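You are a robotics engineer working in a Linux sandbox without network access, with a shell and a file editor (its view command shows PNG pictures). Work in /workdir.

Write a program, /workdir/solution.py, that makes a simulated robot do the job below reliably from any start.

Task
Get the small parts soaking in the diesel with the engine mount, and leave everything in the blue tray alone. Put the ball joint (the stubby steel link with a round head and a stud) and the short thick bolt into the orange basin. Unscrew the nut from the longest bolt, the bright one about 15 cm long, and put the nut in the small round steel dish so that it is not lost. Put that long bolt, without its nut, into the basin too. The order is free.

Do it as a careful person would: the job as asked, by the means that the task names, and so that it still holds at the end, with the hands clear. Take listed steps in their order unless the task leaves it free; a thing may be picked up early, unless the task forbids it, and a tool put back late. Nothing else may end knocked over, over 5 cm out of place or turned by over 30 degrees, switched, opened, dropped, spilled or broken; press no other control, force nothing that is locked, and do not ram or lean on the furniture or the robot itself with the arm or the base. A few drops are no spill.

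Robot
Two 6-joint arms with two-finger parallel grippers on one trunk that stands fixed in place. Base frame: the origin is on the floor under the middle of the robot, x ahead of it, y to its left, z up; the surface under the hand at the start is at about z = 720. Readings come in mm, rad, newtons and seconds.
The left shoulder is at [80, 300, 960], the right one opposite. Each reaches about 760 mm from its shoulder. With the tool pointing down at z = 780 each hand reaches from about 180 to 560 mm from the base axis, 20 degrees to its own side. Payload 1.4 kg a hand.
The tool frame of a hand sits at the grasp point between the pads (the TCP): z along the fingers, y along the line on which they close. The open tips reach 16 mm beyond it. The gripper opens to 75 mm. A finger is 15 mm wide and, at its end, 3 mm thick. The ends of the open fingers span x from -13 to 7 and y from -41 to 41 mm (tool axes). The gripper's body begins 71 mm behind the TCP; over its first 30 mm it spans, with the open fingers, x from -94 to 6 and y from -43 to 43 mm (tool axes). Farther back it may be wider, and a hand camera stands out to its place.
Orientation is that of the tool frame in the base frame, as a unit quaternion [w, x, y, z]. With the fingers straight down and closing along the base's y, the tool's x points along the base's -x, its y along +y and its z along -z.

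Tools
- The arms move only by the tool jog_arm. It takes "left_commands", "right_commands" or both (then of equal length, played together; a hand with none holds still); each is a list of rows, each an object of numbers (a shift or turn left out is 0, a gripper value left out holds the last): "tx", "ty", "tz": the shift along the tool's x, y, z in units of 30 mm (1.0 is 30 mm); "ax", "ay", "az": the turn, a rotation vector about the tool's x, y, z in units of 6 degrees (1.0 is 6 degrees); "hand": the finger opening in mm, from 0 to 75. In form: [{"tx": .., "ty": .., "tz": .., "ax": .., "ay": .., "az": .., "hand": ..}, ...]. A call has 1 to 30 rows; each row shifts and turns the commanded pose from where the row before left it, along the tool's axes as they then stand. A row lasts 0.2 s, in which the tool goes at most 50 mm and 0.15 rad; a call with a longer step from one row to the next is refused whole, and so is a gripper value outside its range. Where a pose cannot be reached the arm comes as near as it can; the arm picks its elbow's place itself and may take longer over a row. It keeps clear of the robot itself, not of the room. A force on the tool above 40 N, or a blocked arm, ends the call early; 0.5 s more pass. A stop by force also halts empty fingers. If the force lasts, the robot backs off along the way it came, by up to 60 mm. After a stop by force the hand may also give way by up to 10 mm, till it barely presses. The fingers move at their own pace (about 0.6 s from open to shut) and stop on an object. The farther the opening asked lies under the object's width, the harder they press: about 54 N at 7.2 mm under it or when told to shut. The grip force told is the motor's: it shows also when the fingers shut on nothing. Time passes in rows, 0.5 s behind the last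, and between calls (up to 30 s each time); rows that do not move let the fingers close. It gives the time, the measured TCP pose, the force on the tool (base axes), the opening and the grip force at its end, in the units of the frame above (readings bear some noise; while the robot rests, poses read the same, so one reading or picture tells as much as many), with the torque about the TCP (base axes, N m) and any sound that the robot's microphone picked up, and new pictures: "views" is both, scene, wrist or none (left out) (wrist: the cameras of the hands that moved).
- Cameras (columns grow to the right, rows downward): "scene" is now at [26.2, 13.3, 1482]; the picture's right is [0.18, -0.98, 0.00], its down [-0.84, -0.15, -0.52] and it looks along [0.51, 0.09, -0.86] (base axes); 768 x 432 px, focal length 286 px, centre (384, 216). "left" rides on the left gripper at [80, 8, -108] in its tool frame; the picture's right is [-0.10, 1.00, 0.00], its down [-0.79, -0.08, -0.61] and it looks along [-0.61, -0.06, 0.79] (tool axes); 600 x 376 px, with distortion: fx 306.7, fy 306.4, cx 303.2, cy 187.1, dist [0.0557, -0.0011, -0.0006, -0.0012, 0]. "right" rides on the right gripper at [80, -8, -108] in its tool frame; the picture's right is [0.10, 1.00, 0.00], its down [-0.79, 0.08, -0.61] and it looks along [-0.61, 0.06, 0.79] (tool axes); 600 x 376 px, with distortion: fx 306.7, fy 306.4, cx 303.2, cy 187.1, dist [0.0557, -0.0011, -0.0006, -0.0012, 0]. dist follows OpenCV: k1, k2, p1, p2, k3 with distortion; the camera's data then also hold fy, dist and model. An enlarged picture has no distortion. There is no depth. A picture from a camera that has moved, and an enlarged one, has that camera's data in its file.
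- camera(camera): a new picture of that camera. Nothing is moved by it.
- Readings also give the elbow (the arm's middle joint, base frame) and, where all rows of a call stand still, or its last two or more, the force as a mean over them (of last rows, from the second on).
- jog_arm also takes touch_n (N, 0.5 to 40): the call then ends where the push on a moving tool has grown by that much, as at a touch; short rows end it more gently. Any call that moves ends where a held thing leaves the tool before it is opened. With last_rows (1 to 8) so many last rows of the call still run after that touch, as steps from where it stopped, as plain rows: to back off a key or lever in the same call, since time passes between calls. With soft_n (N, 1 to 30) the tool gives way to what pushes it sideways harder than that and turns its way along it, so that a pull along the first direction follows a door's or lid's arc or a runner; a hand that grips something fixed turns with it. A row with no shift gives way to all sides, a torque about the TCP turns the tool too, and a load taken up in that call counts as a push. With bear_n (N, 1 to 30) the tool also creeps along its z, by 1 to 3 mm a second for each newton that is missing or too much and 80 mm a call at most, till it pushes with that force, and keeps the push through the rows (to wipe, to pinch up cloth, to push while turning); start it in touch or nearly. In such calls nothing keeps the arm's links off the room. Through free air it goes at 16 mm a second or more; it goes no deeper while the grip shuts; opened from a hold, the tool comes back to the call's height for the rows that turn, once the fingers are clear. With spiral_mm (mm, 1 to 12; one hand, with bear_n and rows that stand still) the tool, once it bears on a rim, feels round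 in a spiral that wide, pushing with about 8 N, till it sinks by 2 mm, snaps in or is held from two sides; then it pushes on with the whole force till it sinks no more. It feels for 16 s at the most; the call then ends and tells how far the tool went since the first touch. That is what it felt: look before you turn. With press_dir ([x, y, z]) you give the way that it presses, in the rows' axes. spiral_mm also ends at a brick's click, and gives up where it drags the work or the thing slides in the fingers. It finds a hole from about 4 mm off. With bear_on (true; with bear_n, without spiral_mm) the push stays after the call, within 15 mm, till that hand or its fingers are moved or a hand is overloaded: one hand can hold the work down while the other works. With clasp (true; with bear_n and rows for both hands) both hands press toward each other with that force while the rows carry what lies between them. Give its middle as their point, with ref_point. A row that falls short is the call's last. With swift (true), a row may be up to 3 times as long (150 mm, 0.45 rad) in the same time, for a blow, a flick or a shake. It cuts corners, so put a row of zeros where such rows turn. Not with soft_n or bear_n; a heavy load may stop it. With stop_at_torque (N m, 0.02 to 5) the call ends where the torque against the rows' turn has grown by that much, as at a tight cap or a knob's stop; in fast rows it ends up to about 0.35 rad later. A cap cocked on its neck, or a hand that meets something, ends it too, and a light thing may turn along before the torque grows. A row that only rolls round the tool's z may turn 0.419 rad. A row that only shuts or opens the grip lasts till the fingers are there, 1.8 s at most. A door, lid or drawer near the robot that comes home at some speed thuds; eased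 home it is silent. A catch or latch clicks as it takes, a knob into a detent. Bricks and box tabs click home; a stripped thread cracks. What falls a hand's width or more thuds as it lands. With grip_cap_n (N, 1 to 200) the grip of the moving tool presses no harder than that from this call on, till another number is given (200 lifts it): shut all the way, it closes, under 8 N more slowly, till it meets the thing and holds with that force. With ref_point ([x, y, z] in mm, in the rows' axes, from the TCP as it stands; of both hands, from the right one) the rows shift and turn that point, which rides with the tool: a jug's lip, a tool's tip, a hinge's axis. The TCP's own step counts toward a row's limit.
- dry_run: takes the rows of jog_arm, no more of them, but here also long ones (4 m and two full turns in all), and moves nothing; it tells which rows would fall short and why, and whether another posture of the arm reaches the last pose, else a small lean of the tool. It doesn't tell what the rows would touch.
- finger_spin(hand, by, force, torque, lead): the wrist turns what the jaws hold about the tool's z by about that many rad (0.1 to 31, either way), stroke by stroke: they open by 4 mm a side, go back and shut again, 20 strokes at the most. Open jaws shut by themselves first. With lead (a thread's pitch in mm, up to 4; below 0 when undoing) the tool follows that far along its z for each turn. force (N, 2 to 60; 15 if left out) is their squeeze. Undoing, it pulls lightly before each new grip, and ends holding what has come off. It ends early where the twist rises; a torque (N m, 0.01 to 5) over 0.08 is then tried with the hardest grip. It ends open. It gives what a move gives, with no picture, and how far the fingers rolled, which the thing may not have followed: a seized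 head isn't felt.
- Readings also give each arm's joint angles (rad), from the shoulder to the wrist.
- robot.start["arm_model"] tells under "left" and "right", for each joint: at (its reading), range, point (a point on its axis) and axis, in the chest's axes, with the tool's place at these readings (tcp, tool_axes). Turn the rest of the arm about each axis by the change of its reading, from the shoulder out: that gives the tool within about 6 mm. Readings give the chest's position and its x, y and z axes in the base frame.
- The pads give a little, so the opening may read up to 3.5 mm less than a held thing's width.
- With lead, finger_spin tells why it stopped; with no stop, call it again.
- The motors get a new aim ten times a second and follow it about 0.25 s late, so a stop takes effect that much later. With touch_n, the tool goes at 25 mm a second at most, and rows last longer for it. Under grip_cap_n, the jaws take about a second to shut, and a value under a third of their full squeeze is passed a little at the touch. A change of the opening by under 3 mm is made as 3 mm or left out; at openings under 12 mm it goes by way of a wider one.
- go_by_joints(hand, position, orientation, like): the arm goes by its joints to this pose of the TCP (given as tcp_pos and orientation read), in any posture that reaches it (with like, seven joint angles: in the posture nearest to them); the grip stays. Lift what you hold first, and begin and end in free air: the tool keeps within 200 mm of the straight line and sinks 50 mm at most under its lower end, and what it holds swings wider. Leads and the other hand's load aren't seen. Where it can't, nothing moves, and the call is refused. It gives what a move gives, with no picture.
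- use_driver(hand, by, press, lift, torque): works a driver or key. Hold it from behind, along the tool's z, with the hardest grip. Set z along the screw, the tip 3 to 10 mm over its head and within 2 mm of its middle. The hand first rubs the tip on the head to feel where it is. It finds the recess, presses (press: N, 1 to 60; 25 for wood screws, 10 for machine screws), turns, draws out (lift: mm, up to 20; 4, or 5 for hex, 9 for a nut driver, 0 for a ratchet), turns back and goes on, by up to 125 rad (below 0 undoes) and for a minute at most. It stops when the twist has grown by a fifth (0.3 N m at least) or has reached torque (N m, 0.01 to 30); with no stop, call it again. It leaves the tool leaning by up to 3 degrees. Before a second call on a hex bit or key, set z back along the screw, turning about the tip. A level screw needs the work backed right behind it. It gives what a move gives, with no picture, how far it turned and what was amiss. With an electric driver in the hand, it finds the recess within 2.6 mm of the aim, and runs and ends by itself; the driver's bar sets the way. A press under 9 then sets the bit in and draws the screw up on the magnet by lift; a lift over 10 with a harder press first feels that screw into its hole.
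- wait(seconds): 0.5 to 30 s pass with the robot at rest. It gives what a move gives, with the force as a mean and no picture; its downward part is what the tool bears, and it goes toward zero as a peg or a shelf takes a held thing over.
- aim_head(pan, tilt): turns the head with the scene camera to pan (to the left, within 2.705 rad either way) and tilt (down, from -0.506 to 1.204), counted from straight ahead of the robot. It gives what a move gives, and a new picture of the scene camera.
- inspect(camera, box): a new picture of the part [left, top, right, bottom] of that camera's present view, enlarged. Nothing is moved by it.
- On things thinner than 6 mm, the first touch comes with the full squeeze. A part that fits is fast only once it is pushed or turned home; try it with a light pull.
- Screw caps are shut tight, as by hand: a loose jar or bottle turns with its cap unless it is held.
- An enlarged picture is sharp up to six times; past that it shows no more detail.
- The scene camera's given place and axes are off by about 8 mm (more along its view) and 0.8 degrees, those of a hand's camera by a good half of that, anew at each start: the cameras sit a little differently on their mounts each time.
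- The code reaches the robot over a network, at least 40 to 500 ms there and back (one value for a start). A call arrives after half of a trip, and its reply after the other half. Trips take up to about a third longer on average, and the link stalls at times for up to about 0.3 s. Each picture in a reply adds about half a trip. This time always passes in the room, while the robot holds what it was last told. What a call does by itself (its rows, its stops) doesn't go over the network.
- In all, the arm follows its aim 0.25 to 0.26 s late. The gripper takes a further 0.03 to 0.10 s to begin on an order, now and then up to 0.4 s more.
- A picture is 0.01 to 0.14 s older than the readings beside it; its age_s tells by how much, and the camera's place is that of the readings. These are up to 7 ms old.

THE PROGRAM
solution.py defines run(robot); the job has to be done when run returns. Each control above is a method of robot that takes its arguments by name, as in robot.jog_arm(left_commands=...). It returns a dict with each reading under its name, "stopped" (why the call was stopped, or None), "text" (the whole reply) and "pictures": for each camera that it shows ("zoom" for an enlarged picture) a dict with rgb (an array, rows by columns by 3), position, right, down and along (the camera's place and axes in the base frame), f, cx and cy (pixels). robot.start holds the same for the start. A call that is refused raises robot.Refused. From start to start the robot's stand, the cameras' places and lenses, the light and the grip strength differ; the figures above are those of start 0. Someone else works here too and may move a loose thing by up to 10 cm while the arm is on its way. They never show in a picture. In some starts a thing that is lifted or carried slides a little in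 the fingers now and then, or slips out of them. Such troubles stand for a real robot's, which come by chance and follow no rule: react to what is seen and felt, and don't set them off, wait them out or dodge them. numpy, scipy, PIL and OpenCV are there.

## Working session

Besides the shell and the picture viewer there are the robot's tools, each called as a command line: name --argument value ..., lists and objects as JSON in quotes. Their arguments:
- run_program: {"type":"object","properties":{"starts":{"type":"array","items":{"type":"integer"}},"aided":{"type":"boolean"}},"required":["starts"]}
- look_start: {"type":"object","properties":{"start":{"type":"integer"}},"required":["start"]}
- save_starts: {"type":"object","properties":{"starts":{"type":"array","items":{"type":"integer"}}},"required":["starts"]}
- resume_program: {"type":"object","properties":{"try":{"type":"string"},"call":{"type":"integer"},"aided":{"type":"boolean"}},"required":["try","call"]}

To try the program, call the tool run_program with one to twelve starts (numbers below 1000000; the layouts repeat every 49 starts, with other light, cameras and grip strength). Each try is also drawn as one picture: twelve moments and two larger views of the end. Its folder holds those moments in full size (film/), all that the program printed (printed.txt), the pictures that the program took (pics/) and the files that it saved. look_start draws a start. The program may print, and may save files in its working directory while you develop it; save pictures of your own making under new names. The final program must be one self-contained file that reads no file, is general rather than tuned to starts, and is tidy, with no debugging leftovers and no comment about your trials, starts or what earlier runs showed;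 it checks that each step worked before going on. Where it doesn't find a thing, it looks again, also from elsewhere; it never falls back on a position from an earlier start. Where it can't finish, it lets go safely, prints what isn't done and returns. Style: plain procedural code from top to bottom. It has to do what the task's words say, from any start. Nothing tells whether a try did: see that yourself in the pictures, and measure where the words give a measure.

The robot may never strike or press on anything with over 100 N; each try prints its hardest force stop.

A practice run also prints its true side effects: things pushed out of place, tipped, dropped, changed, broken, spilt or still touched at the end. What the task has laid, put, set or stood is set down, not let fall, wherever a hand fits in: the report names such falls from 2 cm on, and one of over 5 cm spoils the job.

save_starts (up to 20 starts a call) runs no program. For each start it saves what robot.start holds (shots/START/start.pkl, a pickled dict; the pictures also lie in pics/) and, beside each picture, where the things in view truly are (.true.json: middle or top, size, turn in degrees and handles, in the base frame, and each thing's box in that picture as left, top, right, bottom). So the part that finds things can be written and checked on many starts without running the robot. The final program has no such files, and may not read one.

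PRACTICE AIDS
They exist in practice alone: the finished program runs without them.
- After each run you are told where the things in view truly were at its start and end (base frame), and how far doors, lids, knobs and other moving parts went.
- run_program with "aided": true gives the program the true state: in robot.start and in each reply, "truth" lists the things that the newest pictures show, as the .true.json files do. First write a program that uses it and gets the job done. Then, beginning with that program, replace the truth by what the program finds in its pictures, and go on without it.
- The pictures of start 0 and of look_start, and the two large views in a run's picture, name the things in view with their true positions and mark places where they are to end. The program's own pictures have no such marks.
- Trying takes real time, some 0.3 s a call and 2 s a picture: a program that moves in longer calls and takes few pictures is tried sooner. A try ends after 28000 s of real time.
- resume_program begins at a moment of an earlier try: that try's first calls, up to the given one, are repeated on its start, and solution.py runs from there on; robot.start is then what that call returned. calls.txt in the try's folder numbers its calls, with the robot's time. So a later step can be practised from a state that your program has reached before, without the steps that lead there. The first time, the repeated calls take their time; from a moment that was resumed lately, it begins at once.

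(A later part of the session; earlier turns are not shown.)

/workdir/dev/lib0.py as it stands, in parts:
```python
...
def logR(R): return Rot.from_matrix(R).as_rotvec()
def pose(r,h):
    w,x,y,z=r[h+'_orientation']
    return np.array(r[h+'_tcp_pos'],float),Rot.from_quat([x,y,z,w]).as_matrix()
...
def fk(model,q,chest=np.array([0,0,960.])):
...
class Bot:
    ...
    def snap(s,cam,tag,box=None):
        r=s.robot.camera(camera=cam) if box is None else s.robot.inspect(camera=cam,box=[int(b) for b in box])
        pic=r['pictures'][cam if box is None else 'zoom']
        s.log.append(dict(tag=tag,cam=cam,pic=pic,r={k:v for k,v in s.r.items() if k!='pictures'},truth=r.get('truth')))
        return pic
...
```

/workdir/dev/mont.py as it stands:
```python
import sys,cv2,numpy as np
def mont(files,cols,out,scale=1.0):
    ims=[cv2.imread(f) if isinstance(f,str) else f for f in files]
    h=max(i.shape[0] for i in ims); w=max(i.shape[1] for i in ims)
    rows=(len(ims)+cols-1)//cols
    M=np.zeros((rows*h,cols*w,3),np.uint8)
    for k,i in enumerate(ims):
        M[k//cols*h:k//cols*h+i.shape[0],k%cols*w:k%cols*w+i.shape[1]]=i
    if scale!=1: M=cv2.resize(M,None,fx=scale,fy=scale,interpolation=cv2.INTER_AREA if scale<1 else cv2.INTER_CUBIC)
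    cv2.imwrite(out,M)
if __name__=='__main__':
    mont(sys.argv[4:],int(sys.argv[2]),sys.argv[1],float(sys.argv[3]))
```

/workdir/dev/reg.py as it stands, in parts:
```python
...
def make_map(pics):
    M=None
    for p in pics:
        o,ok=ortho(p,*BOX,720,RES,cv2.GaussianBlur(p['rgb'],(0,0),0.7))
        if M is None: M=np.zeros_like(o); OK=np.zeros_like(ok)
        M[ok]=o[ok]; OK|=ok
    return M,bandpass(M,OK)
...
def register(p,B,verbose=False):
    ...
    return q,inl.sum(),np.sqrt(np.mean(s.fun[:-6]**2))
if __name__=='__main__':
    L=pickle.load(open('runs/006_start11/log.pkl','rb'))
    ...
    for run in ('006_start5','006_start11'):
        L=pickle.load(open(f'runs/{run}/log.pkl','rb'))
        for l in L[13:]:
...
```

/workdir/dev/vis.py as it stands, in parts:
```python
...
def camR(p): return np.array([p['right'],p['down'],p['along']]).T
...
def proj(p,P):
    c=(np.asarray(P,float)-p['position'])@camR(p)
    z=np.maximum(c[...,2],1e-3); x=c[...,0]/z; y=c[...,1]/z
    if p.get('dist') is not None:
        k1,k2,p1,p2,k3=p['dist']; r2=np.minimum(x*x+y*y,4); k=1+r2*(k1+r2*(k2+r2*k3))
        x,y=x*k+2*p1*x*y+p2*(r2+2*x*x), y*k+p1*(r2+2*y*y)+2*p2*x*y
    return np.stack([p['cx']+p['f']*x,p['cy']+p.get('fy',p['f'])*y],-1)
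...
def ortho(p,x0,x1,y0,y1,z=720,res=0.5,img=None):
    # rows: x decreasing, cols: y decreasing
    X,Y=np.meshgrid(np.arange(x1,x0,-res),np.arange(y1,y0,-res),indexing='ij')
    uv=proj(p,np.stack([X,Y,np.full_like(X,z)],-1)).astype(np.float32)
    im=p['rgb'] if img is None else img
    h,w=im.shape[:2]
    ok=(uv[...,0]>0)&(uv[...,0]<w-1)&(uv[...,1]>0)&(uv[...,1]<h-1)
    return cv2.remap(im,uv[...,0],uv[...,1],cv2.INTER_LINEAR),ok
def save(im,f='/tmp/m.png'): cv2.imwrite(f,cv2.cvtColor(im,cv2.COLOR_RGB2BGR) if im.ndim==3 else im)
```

```bash
cd /workdir; cat > dev/a2.py <<'E'
from vis import *
out=pickle.load(open('/tmp/reg.pkl','rb'))
for (run,h),D in out.items():
    m=pickle.load(open(f'shots/{run.split("start")[1]}/start.pkl','rb'))['arm_model'][h]
    e=np.array([np.r_[fk(m,q)[0]-t,np.degrees(logR(fk(m,q)[1]@R.T))] for q,t,R,_,_ in D])
    print(run,h,'fk-read mean',e.mean(0),'sd',e.std(0))
    D=[d for d in D if d[1][2]>800]
    def res(x):
        o=[]
        for q,t,R,t2,R2 in D:
            p,Rr,ax,pt=fk(m,q); dq=np.insert(x[:6],2,0)
            dt=np.cross(ax,p-pt).T@dq+R@x[6:9]+x[9:12]; dr=ax.T@dq+R@x[12:15]+x[15:18]
            o.append(np.r_[(t2-t-dt)/0.7,(logR(R2@R.T)-dr)/0.004])
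        return np.r_[np.ravel(o),x[:6]/0.04,x[6:9]/4,x[9:12]/6,x[12:15]/0.008,x[15:18]/0.01]
    s=least_squares(res,np.zeros(18)); r=s.fun[:-18].reshape(-1,6)
    print('  dq',np.degrees(s.x[:6]),'cam',s.x[6:9],np.degrees(s.x[12:15]),'map',s.x[9:12],np.degrees(s.x[15:]),'\n  res',r[:,:3].std(0)*.7,np.degrees(r[:,3:].std(0)*.004))
L=pickle.load(open('runs/006_start11/log.pkl','rb'))
ims=[]
for z in (730,862):
    M=None
    for l in L[1:13]:
        o,ok=ortho(l['pic'],640-230,640+230,-50-175,-50+175,z,0.5)
        if M is None: M=np.zeros_like(o)
        M[ok]=o[ok]
    M=(255*(M/255.)**0.6).astype(np.uint8)
    P=lambda x,y:(int((125-y)*2),int((870-x)*2))
    for x in range(-200,201,50):
        for y in range(-150,151,50): cv2.drawMarker(M,P(640+x,-50+y),(0,255,0),0,12 if x or y else 30)
    for r in (100,222): cv2.circle(M,P(640,-50),r*2,(0,255,255),1)
    if z==730:
        for c in ([[570.0, -169.0, 750.0], [632.0, -170.0, 740.0], [629.0, -111.0, 724.0], [568.0, -110.0, 729.0]],[[570.0, -52.0, 724.0], [609.0, -20.0, 724.0], [583.0, 7.0, 724.0], [545.0, -26.0, 730.0]]):
            cv2.polylines(M,[np.array([P(x,y) for x,y,_ in c])],True,(255,255,0))
    ims.append(M)
save(np.hstack(ims))
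E
python3 dev/a2.py
```

```text
006_start5 left fk-read mean [ 0.02 -0.09  0.02 -0.   -0.   -0.01] sd [0.29 0.2  0.3  0.06 0.06 0.06]
  dq [-0.28  0.67 -0.19  0.88 -0.9  -2.86] cam [ 1.94 -0.74 -5.25] [-0.24 -0.24  0.13] map [ 3.49 -1.49 -7.35] [-0.34 -0.01 -0.14] 
  res [1.02 1.28 0.82] [0.14 0.19 0.15]
006_start5 right fk-read mean [ 0.08 -0.02  0.08 -0.01  0.    0.02] sd [0.19 0.28 0.27 0.04 0.07 0.08]
  dq [ 0.97  0.67 -0.88 -1.83  0.31 -1.79] cam [-3.16  6.96 -0.58] [-0.01  0.22 -0.14] map [-7.4   2.98 -4.6 ] [ 0.   -0.07 -0.57] 
  res [0.68 0.89 0.74] [0.1  0.23 0.15]
006_start11 left fk-read mean [-0.07 -0.08 -0.01  0.01 -0.   -0.02] sd [0.25 0.3  0.27 0.06 0.06 0.06]
  dq [-0.32  0.7  -0.33  2.15 -1.47 -0.36] cam [-4.98 -1.8  -8.82] [-0.58 -0.55  0.02] map [ 7.71  2.26 -8.41] [-0.04 -0.3   0.1 ] 
  res [0.84 1.07 0.88] [0.17 0.21 0.13]
006_start11 right fk-read mean [ 0.07 -0.02  0.05 -0.01 -0.02  0.02] sd [0.22 0.25 0.22 0.03 0.06 0.06]
  dq [ 1.04  0.46 -0.36  0.5   0.79  1.23] cam [ 0.9   3.72 -1.2 ] [-0.19 -0.5   0.01] map [ 5.47  2.38 -4.76] [ 0.32  0.25 -0.51] 
  res [0.62 0.95 0.73] [0.1  0.23 0.17]
```

View /tmp/m.png

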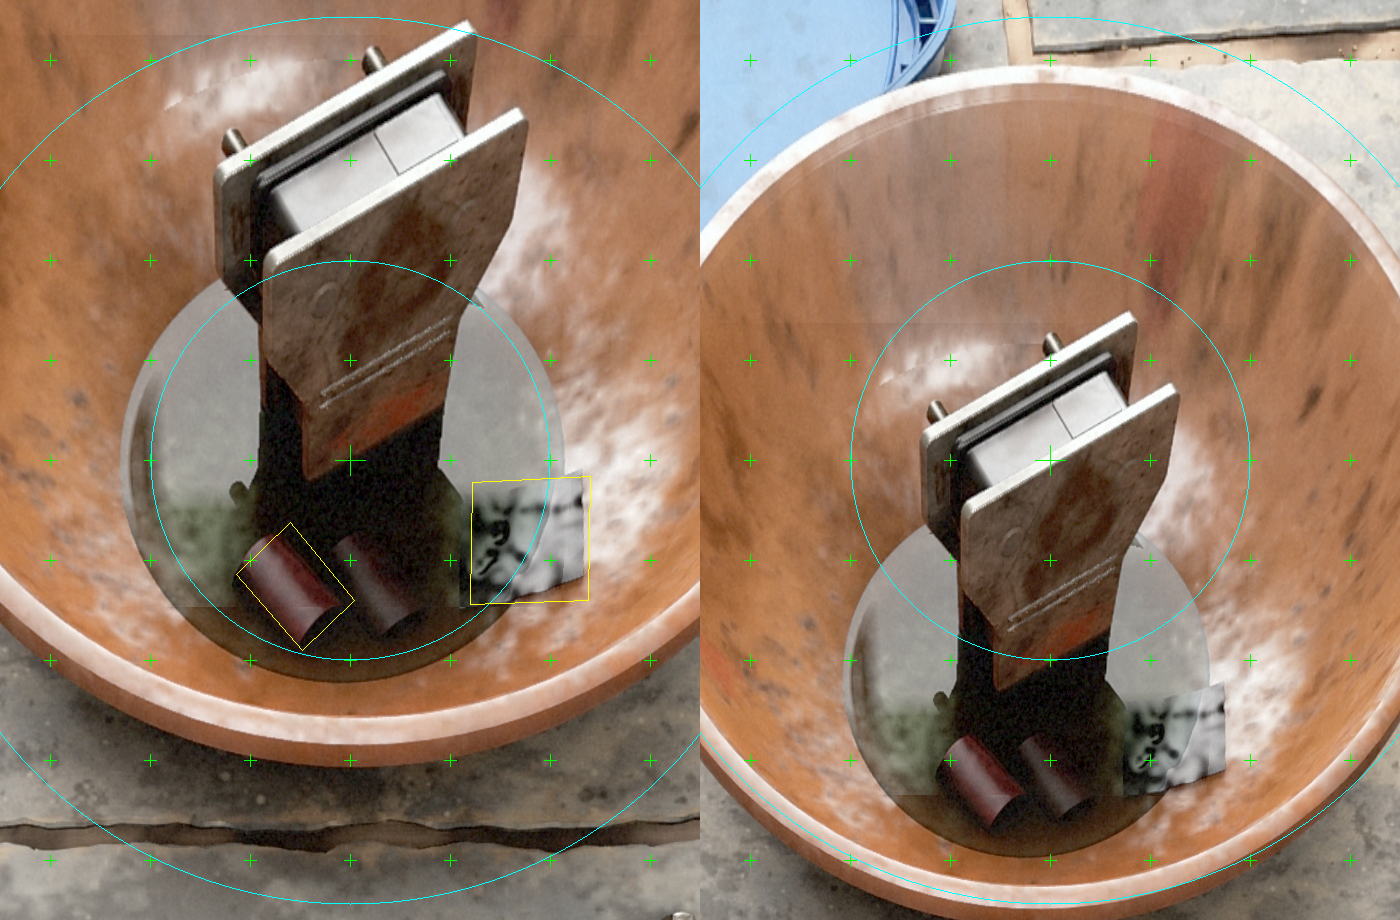

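```bash
cd /workdir; cat > dev/e3.py <<'E'
def run(robot):
    b=Bot(robot)
    for h in('left','right'):
        b.snap(h,'tips',[195,100,415,238])
    b.save()
E
cat dev/lib0.py dev/e3.py > solution.py
cat > dev/a3.py <<'E'
from vis import *
from mont import mont
ims=[]
for s in range(60):
    st=pickle.load(open(f'shots/{s}/start.pkl','rb'))
    if s<6:
        p=st['pictures']['left']; print(p['f'],p['fy'],p['cx'],p['cy'],p['dist'],st['pictures']['right']['f'],st['pictures']['scene']['f'])
        t,R=pose(st,'left'); print(R.T@(p['position']-t),(R.T@camR(p)).ravel())
E
python3 dev/a3.py
```

```text
306.7 306.4 303.2 187.1 [ 0.06 -0.   -0.   -0.    0.  ] 306.7 285.5
[  79.2     7.35 -107.72] [-0.1  -0.79 -0.61  1.   -0.08 -0.06 -0.   -0.61  0.79]
306.7 306.4 303.2 187.1 [ 0.06 -0.   -0.   -0.    0.  ] 306.7 335.9
[  80.05    7.59 -107.79] [-0.1  -0.79 -0.61  1.   -0.07 -0.06  0.   -0.61  0.79]
306.7 306.4 303.2 187.1 [ 0.06 -0.   -0.   -0.    0.  ] 306.7 277.8
[  79.31    7.59 -107.76] [-0.1  -0.79 -0.61  1.   -0.08 -0.06 -0.   -0.61  0.79]
306.7 306.4 303.2 187.1 [ 0.06 -0.   -0.   -0.    0.  ] 306.7 296.4
[  80.21    7.6  -107.84] [-0.1  -0.79 -0.61  1.   -0.08 -0.06  0.   -0.61  0.79]
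306.7 306.4 303.2 187.1 [ 0.06 -0.   -0.   -0.    0.  ] 306.7 278.0
[  79.55    7.6  -107.93] [-0.1  -0.79 -0.61  1.   -0.08 -0.06 -0.   -0.61  0.79]
306.7 306.4 303.2 187.1 [ 0.06 -0.   -0.   -0.    0.  ] 306.7 282.5
[  79.65    7.65 -107.74] [-0.1  -0.79 -0.61  1.   -0.08 -0.06 -0.   -0.61  0.79]
```

run_program --starts '[2,3]'

```text
start 2: the program ran to its end; ended at 0 s after 2 calls; force stops 0; side effects: none; picture: runs/007_start2/film.png
truly, at the start (base frame, mm): ball joint middle [406.0, -303.0, 730.0], turned -90.0 degrees; wash basin middle [590.0, -50.0, 789.0], turned -90.0 degrees; thick short bolt middle [339.0, -220.0, 727.0], turned -90.0 degrees; longest bolt middle [377.0, 220.0, 728.0], turned -90.0 degrees; ball stud middle [429.0, -334.0, 732.0], turned to -0.0 degrees (shut 0.0, open 22.0); wash rag middle [549.0, -141.0, 733.0], its own corners [[520.0, -169.0, 750.0], [582.0, -170.0, 740.0], [579.0, -111.0, 724.0], [518.0, -110.0, 729.0]], 96% lying open; steel parts dish middle [620.0, 270.0, 741.0], turned -90.0 degrees; emery paper middle [528.0, -23.0, 734.0], its own corners [[520.0, -52.0, 724.0], [559.0, -20.0, 724.0], [533.0, 7.0, 724.0], [495.0, -26.0, 730.0]], 83% lying open; engine mount middle [637.0, -47.0, 793.0], turned 120.0 degrees; stud nut middle [630.0, -10.0, 832.0], turned 120.0 degrees; mount bracket middle [600.0, 646.0, 745.0], turned -90.0 degrees
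truly, at the end (base frame, mm): ball joint middle [406.0, -303.0, 730.0], turned -90.0 degrees; wash basin middle [590.0, -50.0, 789.0], turned -90.0 degrees; thick short bolt middle [339.0, -220.0, 727.0], turned -90.0 degrees; longest bolt middle [377.0, 220.0, 728.0], turned -90.0 degrees; ball stud middle [429.0, -334.0, 732.0], turned to -0.0 degrees (shut 0.0, open 22.0); wash rag middle [549.0, -141.0, 733.0], its own corners [[520.0, -169.0, 750.0], [582.0, -170.0, 740.0], [579.0, -111.0, 724.0], [518.0, -110.0, 729.0]], 96% lying open; steel parts dish middle [620.0, 270.0, 741.0], turned -90.0 degrees; emery paper middle [528.0, -23.0, 734.0], its own corners [[520.0, -52.0, 724.0], [559.0, -20.0, 724.0], [533.0, 7.0, 724.0], [495.0, -26.0, 730.0]], 83% lying open; engine mount middle [637.0, -47.0, 793.0], turned 120.0 degrees; stud nut middle [630.0, -10.0, 832.0], turned 120.0 degrees; mount bracket middle [600.0, 646.0, 745.0], turned -90.0 degrees
truly, parts that move: ball stud turns from 0 (shut) to 22 (open) degrees: -0 at the start, -0 to -0 on the way, -0 at the end

start 3: the program ran to its end; ended at 1 s after 2 calls; force stops 0; side effects: none; picture: runs/007_start3/film.png
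truly, at the start (base frame, mm): ball joint middle [506.0, -303.0, 730.0], turned -90.0 degrees; wash basin middle [690.0, -50.0, 789.0], turned -90.0 degrees; thick short bolt middle [439.0, -220.0, 727.0], turned -90.0 degrees; longest bolt middle [477.0, 220.0, 728.0], turned -90.0 degrees; bolt nut middle [428.0, 220.0, 728.0], turned -90.0 degrees; ball stud middle [529.0, -334.0, 732.0], turned to -0.0 degrees (shut 0.0, open 22.0); wash rag middle [649.0, -141.0, 733.0], its own corners [[620.0, -169.0, 750.0], [682.0, -170.0, 740.0], [679.0, -111.0, 724.0], [618.0, -110.0, 729.0]], 96% lying open; steel parts dish middle [720.0, 270.0, 741.0], turned -90.0 degrees; emery paper middle [628.0, -23.0, 734.0], its own corners [[620.0, -52.0, 724.0], [659.0, -20.0, 724.0], [633.0, 7.0, 724.0], [595.0, -26.0, 730.0]], 83% lying open; engine mount middle [737.0, -47.0, 793.0], turned 120.0 degrees
truly, at the end (base frame, mm): ball joint middle [506.0, -303.0, 730.0], turned -90.0 degrees; wash basin middle [690.0, -50.0, 789.0], turned -90.0 degrees; thick short bolt middle [439.0, -220.0, 727.0], turned -90.0 degrees; longest bolt middle [477.0, 220.0, 728.0], turned -90.0 degrees; bolt nut middle [428.0, 220.0, 728.0], turned -90.0 degrees; ball stud middle [529.0, -334.0, 732.0], turned to -0.0 degrees (shut 0.0, open 22.0); wash rag middle [649.0, -141.0, 733.0], its own corners [[620.0, -169.0, 750.0], [682.0, -170.0, 740.0], [679.0, -111.0, 724.0], [618.0, -110.0, 729.0]], 96% lying open; steel parts dish middle [720.0, 270.0, 741.0], turned -90.0 degrees; emery paper middle [628.0, -23.0, 734.0], its own corners [[620.0, -52.0, 724.0], [659.0, -20.0, 724.0], [633.0, 7.0, 724.0], [595.0, -26.0, 730.0]], 83% lying open; engine mount middle [737.0, -47.0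, 793.0], turned 120.0 degrees
truly, parts that move: ball stud turns from 0 (shut) to 22 (open) degrees: -0 at the start, -0 to -0 on the way, -0 at the end
```

```bash
cd /workdir; python3 - <<'E'
import sys; sys.path.insert(0,'dev')
from vis import *
import glob
ims=[]
for r in sorted(glob.glob('runs/007*')):
    L=pickle.load(open(r+'/log.pkl','rb'))
    row=[]
    for l in L:
        p=l['pic']; t,R=pose(l['r'],l['cam']); im=(255*(p['rgb']/255)**0.6).astype(np.uint8)
        for y in(-37.5,37.5):
            for x,z in((0,0),(7,16),(-7,16),(0,16)):
                cv2.drawMarker(im,tuple(proj(p,t+R@[x,y,z]).round().astype(int).tolist()),(0,255,0) if z else (255,0,0),0,6)
        row.append(im)
    ims.append(np.hstack(row))
save(np.vstack(ims))
E
```

```text
(no output)
```

View /tmp/m.png

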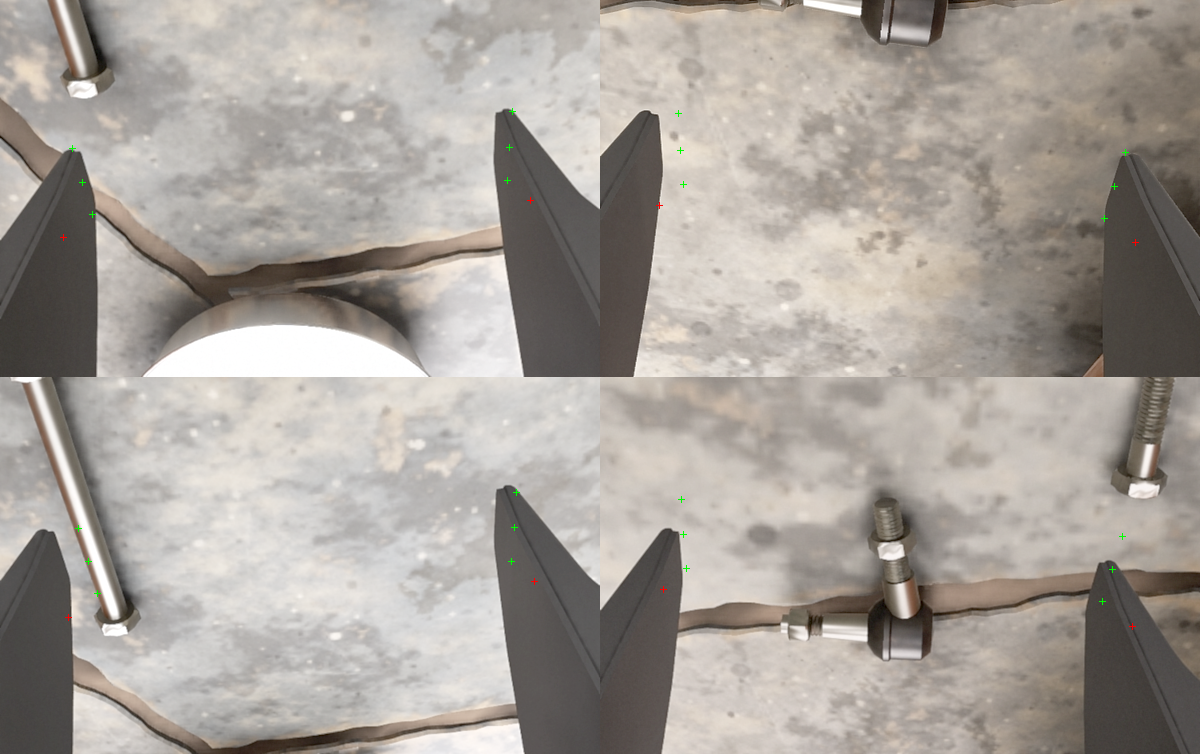

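```bash
cd /workdir; cat > dev/a4.py <<'E'
from reg import *
L=pickle.load(open('runs/006_start11/log.pkl','rb'))
M,B=make_map([l['pic'] for l in L[1:13]])
def crop(p,x0,x1,y0,y1,z,res=0.2):
    o,ok=ortho(p,x0,x1,y0,y1,z,res); o=(255*(o/255.)**0.6).astype(np.uint8)
    for x in range(x0,x1,10):
        for y in range(y0,y1,10): cv2.circle(o,(int((y1-y)/res),int((x1-x)/res)),1,(0,255,0),-1)
    return o
a=crop(L[7]['pic'],340,510,190,250,728.5)
b=crop(register(L[15]['pic'],B)[0],340,510,190,250,728.5)
c=crop(L[9]['pic'],340,510,-360,-270,731)
d=crop(register(L[39]['pic'],B)[0],340,510,-360,-270,731)
e=crop(L[8]['pic'],340,510,-230,-200,727)
save(np.hstack([a,b,c,d,e]))
E
python3 dev/a4.py
```

```text
(no output)
```

View /tmp/m.png

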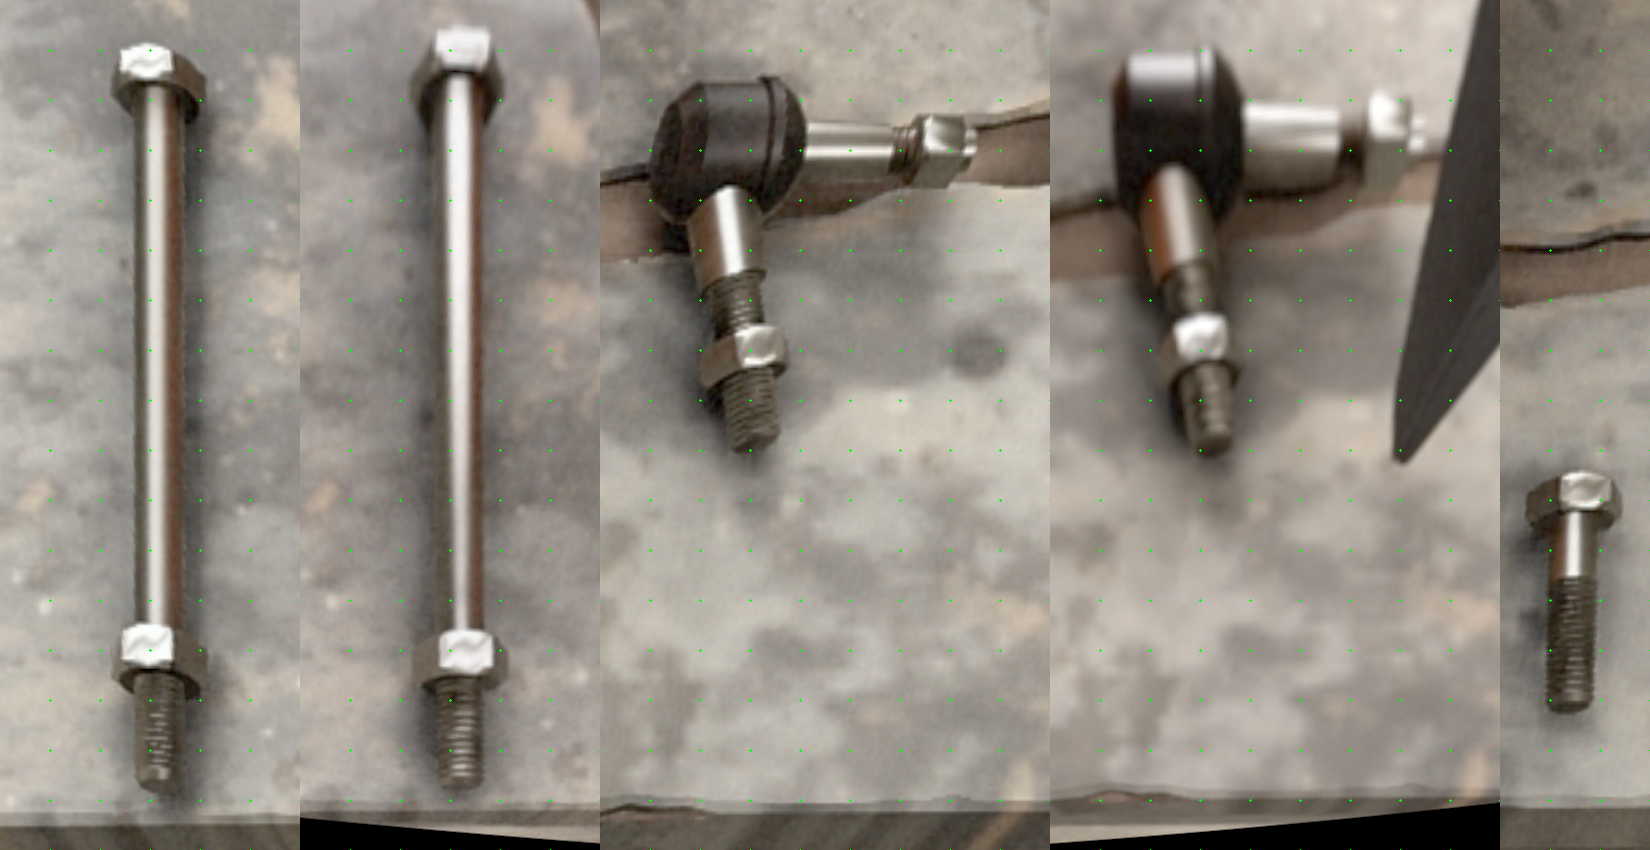

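```bash
cd /workdir; cat > dev/det.py <<'E'
from vis import *
import time
# pieces: from (x,y), to (x,y), radius, finish ; part x points to the threaded tip
SH={
'long':[((-73,0),(-66.5,0),9.3,'hex'),((-66.5,0),(45,0),5,'smooth'),((53,0),(73,0),5,'thread'),((45,0),(53,0),9.3,'hex')],
'short':[((-14.5,0),(-2,0),5,'smooth'),((-2,0),(21,0),5,'thread'),((-21,0),(-14.5,0),9.3,'hex')],
'ball':[((0,-12),(0,9),13.5,'black'),((0,9),(0,14),10,'black'),((12,0),(27,0),6.3,'smooth'),((27,0),(58,0),5,'thread'),((37,0),(45,0),8.7,'hex'),((0,14),(0,33),5.7,'smooth'),((0,33),(0,48),4.5,'thread'),((0,38),(0,46),7.3,'hex')],
}
def features(g,ok=None):
    L=np.log(g+15)
    s=cv2.GaussianBlur(L,(0,0),0.8)
    gx,gy=cv2.Sobel(s,-1,1,0)/8,cv2.Sobel(s,-1,0,1)/8
    n=gx*gx+gy*gy+0.05**2
    o=cv2.morphologyEx(s,cv2.MORPH_OPEN,cv2.getStructuringElement(cv2.MORPH_ELLIPSE,(13,13)))
    dark=np.clip(cv2.GaussianBlur(o,(0,0),20)-o,-0.3,0.6)
    shine=np.clip(s-o-0.3,0,0.8)
    F=np.dstack([(gx*gx-gy*gy)/n,2*gx*gy/n,dark*W[0],shine*W[1]])
    if ok is not None: F*=cv2.erode(ok.astype(np.uint8),np.ones((7,7)))[...,None]
    return cv2.resize(cv2.GaussianBlur(F,(0,0),1.8),None,fx=.5,fy=.5,interpolation=cv2.INTER_AREA)
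W=[1.5,2.0]
def render(shape,yaw,side):
    half=int(max(np.hypot(*e) for s in shape for e in s[:2]))+16
    ax=(half-0.25-np.arange(4*half)*0.5)
    X,Y=np.meshgrid(ax,ax,indexing='ij')
    c,s=np.cos(yaw),np.sin(yaw); x=X*c+Y*s; y=(-X*s+Y*c)*side
    img=np.zeros(X.shape,np.float32); body=img.copy()
    for a,b,r,kind in shape:
        d=np.subtract(b,a); l=np.hypot(*d); d=d/l
        t=(x-a[0])*d[0]+(y-a[1])*d[1]; u=(-(x-a[0])*d[1]+(y-a[1])*d[0])/r
        m=(t>=0)&(t<=l)&(abs(u)<=1)
        v={'smooth':45+150*np.exp(-(u/0.45)**2),'thread':45+0*u,'black':25+0*u,'hex':np.where(abs(u)<0.5,160,55)}[kind]
        img[m]=v[m]; body[m]=1
    return np.where(body>0,img,110*(1-0.6*cv2.GaussianBlur(body,(0,0),6))).astype(np.float32)
def search(F,shape,sides=(1,),step=6):
    best=np.full(F.shape[:2],-9,np.float32); arg=np.zeros(F.shape[:2]+(2,))
    for side in sides:
        for yaw in range(0,360,step):
            T=features(render(shape,np.radians(yaw),side)); h=T.shape[0]//2
            c=cv2.matchTemplate(cv2.copyMakeBorder(F,h,h-1,h,h-1,0),T,cv2.TM_CCORR)/(T*T).sum()
            m=c>best; best[m]=c[m]; arg[m]=yaw,side
    return best,arg
def peaks(best,arg,x1,y1,n=4):
    b=best.copy(); out=[]
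    for _ in range(n):
        i,j=np.unravel_index(b.argmax(),b.shape); out.append((round(float(b[i,j]),2),x1-i,y1-j,*arg[i,j].astype(int).tolist())); b[max(0,i-30):i+30,max(0,j-30):j+30]=-9
    return [tuple(map(float,o)) for o in out]
if __name__=='__main__':
    for run in ('006_start5','006_start11'):
        L=pickle.load(open(f'runs/{run}/log.pkl','rb'))
        M=None
        for l in L[1:13]:
            o,ok=ortho(l['pic'],300,650,-500,450,728,0.5)
            if M is None: M=np.zeros_like(o); OK=np.zeros_like(ok)
            M[ok]=o[ok]; OK|=ok
        F=features(cv2.cvtColor(M,cv2.COLOR_RGB2GRAY).astype(np.float32),OK)
        for k in SH:
            t=time.time(); print(k,peaks(*search(F,SH[k],(1,-1) if k=='ball' else (1,),10),650,450),round(time.time()-t,1))
    save(np.vstack([np.clip(128+127*F[...,i],0,255).astype(np.uint8) for i in (0,2,3)]))
E
python3 dev/det.py
```

```text
long [(1.02, 415.0, 226.0, 180.0, 1.0), (0.84, 446.0, 226.0, 0.0, 1.0), (0.74, 385.0, 226.0, 180.0, 1.0), (0.59, 484.0, -419.0, 100.0, 1.0)] 4.5
short [(0.97, 380.0, -219.0, 180.0, 1.0), (0.9, 462.0, 226.0, 180.0, 1.0), (0.86, 477.0, -389.0, 100.0, 1.0), (0.85, 386.0, 224.0, 350.0, 1.0)] 1.9
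ball [(0.66, 472.0, -304.0, 180.0, 1.0), (0.43, 471.0, 224.0, 180.0, 1.0), (0.42, 326.0, 150.0, 270.0, 1.0), (0.42, 325.0, 226.0, 270.0, 1.0)] 6.9
long [(1.0, 428.0, 218.0, 180.0, 1.0), (0.8, 459.0, 218.0, 0.0, 1.0), (0.72, 398.0, 218.0, 180.0, 1.0), (0.61, 493.0, -412.0, 100.0, 1.0)] 4.8
short [(0.99, 391.0, -214.0, 180.0, 1.0), (0.89, 470.0, 217.0, 190.0, 1.0), (0.88, 399.0, 217.0, 350.0, 1.0), (0.85, 486.0, -381.0, 100.0, 1.0)] 2.4
ball [(0.65, 482.0, -297.0, 180.0, 1.0), (0.43, 340.0, 144.0, 270.0, 1.0), (0.43, 482.0, 222.0, 100.0, 1.0), (0.42, 339.0, 218.0, 270.0, 1.0)] 7.8
```

View /tmp/m.png

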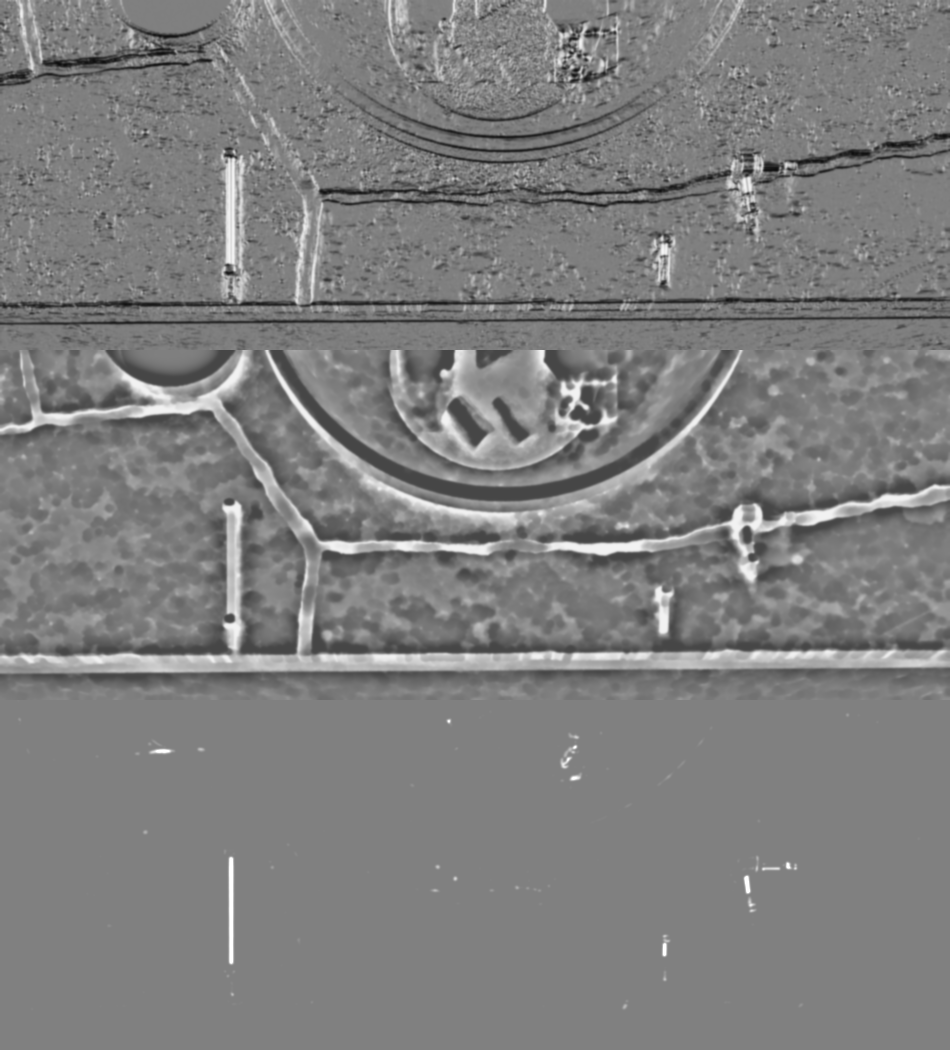

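```bash
cd /workdir; cat > dev/tips.py <<'E'
from vis import *
from scipy.ndimage import map_coordinates
import glob
def outline(par):
    xa,za,ya,yi,xb,xc,yc,yo,yd=par
    # outer edge -> tip -> inner edge, y measured outward from the pad
    return np.array([(xa,yo,za-20),(xa,ya,za),(xa,yi,za),(xb,yi,za),(xc,yc,za-10),(xc-14,yd,za-26)])
def samples(par,side,w=75):
    V=outline(par)+[0,w/2,0]; V[:,1]*=side
    return np.vstack([np.linspace(V[i],V[i+1],n,endpoint=False)+(V[i+1]-V[i])/n/2 for i,n in enumerate((10,4,6,5,5))]),np.vstack([np.tile((V[i+1]-V[i]),(n,1)) for i,n in enumerate((10,4,6,5,5))])
def edges(p,T,par,d,rng):
    L=cv2.GaussianBlur(np.log(p['rgb'].mean(2)+10),(0,0),0.7); obs=[]
    for side in(1,-1):
        P,D=samples(par,side); uv=proj(p,T[0]+(P+d)@T[1].T); t=proj(p,T[0]+(P+d+0.01*D)@T[1].T)-uv; t/=np.linalg.norm(t,axis=1)[:,None]
        n=np.stack([-t[:,1],t[:,0]],1)*side
        s=np.arange(-rng,rng+.01,.25); pts=uv[:,None]+n[:,None]*s[None,:,None]
        prof=map_coordinates(L,[pts[...,1],pts[...,0]],order=1); g=np.gradient(prof,axis=1); k=g.argmax(1)
        obs.append((uv+n*s[k][:,None],n,g.max(1)))
    return obs
def coarse(p,T,par):
    L=cv2.GaussianBlur(np.log(p['rgb'].mean(2)+10),(0,0),1.2); gy,gx=np.gradient(L); R=int(p['f']*0.1); found=[]
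    for side in(1,-1):
        P,D=samples(par,side); uv=proj(p,T[0]+P@T[1].T); t=proj(p,T[0]+(P+0.01*D)@T[1].T)-uv; t/=np.linalg.norm(t,axis=1)[:,None]
        n=np.stack([-t[:,1],t[:,0]],1)*side; sc=0
        GX,GY=np.pad(gx,2*R),np.pad(gy,2*R)
        for (u,v),m in zip(uv.round().astype(int),n):
            sc=sc+np.tanh(8*(GX[v+R:v+3*R+1,u+R:u+3*R+1]*m[0]+GY[v+R:v+3*R+1,u+R:u+3*R+1]*m[1]))
        a,b=np.unravel_index(sc.argmax(),sc.shape); found.append((P[12],uv[12]+[b-R,a-R]))
    return least_squares(lambda d:np.ravel([proj(p,T[0]+T[1]@(P+d))-u for P,u in found]),np.zeros(3)).x
data=[]
for s in range(60):
    st=pickle.load(open(f'shots/{s}/start.pkl','rb'))
    for h in('left','right'): data.append((st['pictures'][h],pose(st,h),h))
for r in sorted(glob.glob('runs/007*')):
    for l in pickle.load(open(r+'/log.pkl','rb')): data.append((l['pic'],pose(l['r'],l['cam']),'z'))
par=np.array([6,16,2.5,0,-1,-12,0,10,0.])
ds=[coarse(p,T,par) for p,T,h in data]
def res1(par,d,p,T,obs):
    return np.concatenate([((proj(p,T[0]+(samples(par,side)[0]+d)@T[1].T)-o[0])*o[1]).sum(1) for side,o in zip((1,-1),obs)])
for it in range(6):
    O=[edges(p,T,par,d,(4 if it<2 else 2)*p['f']/306) for (p,T,h),d in zip(data,ds)]
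    for k in range(2):
        ds=[least_squares(lambda d:res1(par,d,p,T,o),d,loss='soft_l1',f_scale=.5).x for (p,T,h),d,o in zip(data,ds,O)]
        m=np.mean(ds[:120],0); par[[0,4,5]]+=m[0]; par[1]+=m[2]; ds=[d-[m[0],0,m[2]] for d in ds]
        sub=list(zip(data,ds,O))[100:]
        p0=par.copy()
        par=least_squares(lambda q:np.r_[np.concatenate([res1(q,d,p,T,o) for (p,T,h),d,o in sub]),(q-p0)*.5,q[3]*100],par,loss='soft_l1',f_scale=.5).x
    print(par,m,np.std(ds[:120],0),np.median([np.abs(res1(par,d,p,T,o)).mean() for (p,T,h),d,o in zip(data,ds,O)]))
print(np.mean(ds[0:120:2],0),np.mean(ds[1:120:2],0)); print(np.array(ds[4:8]),np.array(ds[120:]))
ims=[]
for (p,T,h),d in list(zip(data,ds))[120:122]:
    im=(255*(p['rgb']/255)**0.6).astype(np.uint8)
    for side in(1,-1):
        for u in proj(p,T[0]+(samples(par,side)[0]+d)@T[1].T): cv2.circle(im,tuple(u.round().astype(int).tolist()),1,(0,255,0),-1)
    ims.append(im)
save(np.hstack(ims))
E
time python3 dev/tips.py
```

```text
[  5.93  15.66   2.63  -0.    -3.94 -14.98   0.1    6.26   0.84] [-0.04 -0.45  0.  ] [4.06 2.88 4.27] 0.5458153680885695
[  6.05  15.67   2.75  -0.    -4.5  -15.24   0.2    6.27   0.96] [-0.   -0.47  0.01] [4.05 2.88 4.25] 0.4099840800777881
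[  6.03  15.67   2.78   0.    -4.43 -14.9    0.14   6.25   0.92] [ 0.   -0.47 -0.  ] [4.06 2.88 4.26] 0.3506954039446425
[  6.05  15.66   2.77   0.    -4.55 -14.82   0.14   6.24   0.88] [ 0.   -0.47 -0.  ] [4.06 2.88 4.25] 0.34267330123923
[  6.04  15.66   2.77  -0.    -4.54 -14.75   0.13   6.25   0.87] [ 0.   -0.47 -0.  ] [4.06 2.88 4.25] 0.3440250572065253
[  6.04  15.66   2.78  -0.    -4.57 -14.69   0.12   6.26   0.86] [-0.   -0.47  0.  ] [4.06 2.88 4.25] 0.3414868175720289
[-0.24 -0.14 -0.35] [ 0.24 -0.8   0.35]
[[-2.93 -1.4   6.29]
 [ 3.09 -2.2  -3.97]
 [ 2.61 -3.63 -1.82]
 [-6.78 -1.21  3.17]] [[-3.12 -1.02  7.32]
 [ 3.12 -2.16 -3.92]
 [ 2.52 -3.4  -1.38]
 [-6.85 -1.3   3.72]]
real	0m21.796s
user	0m24.160s
sys	0m1.021s
```

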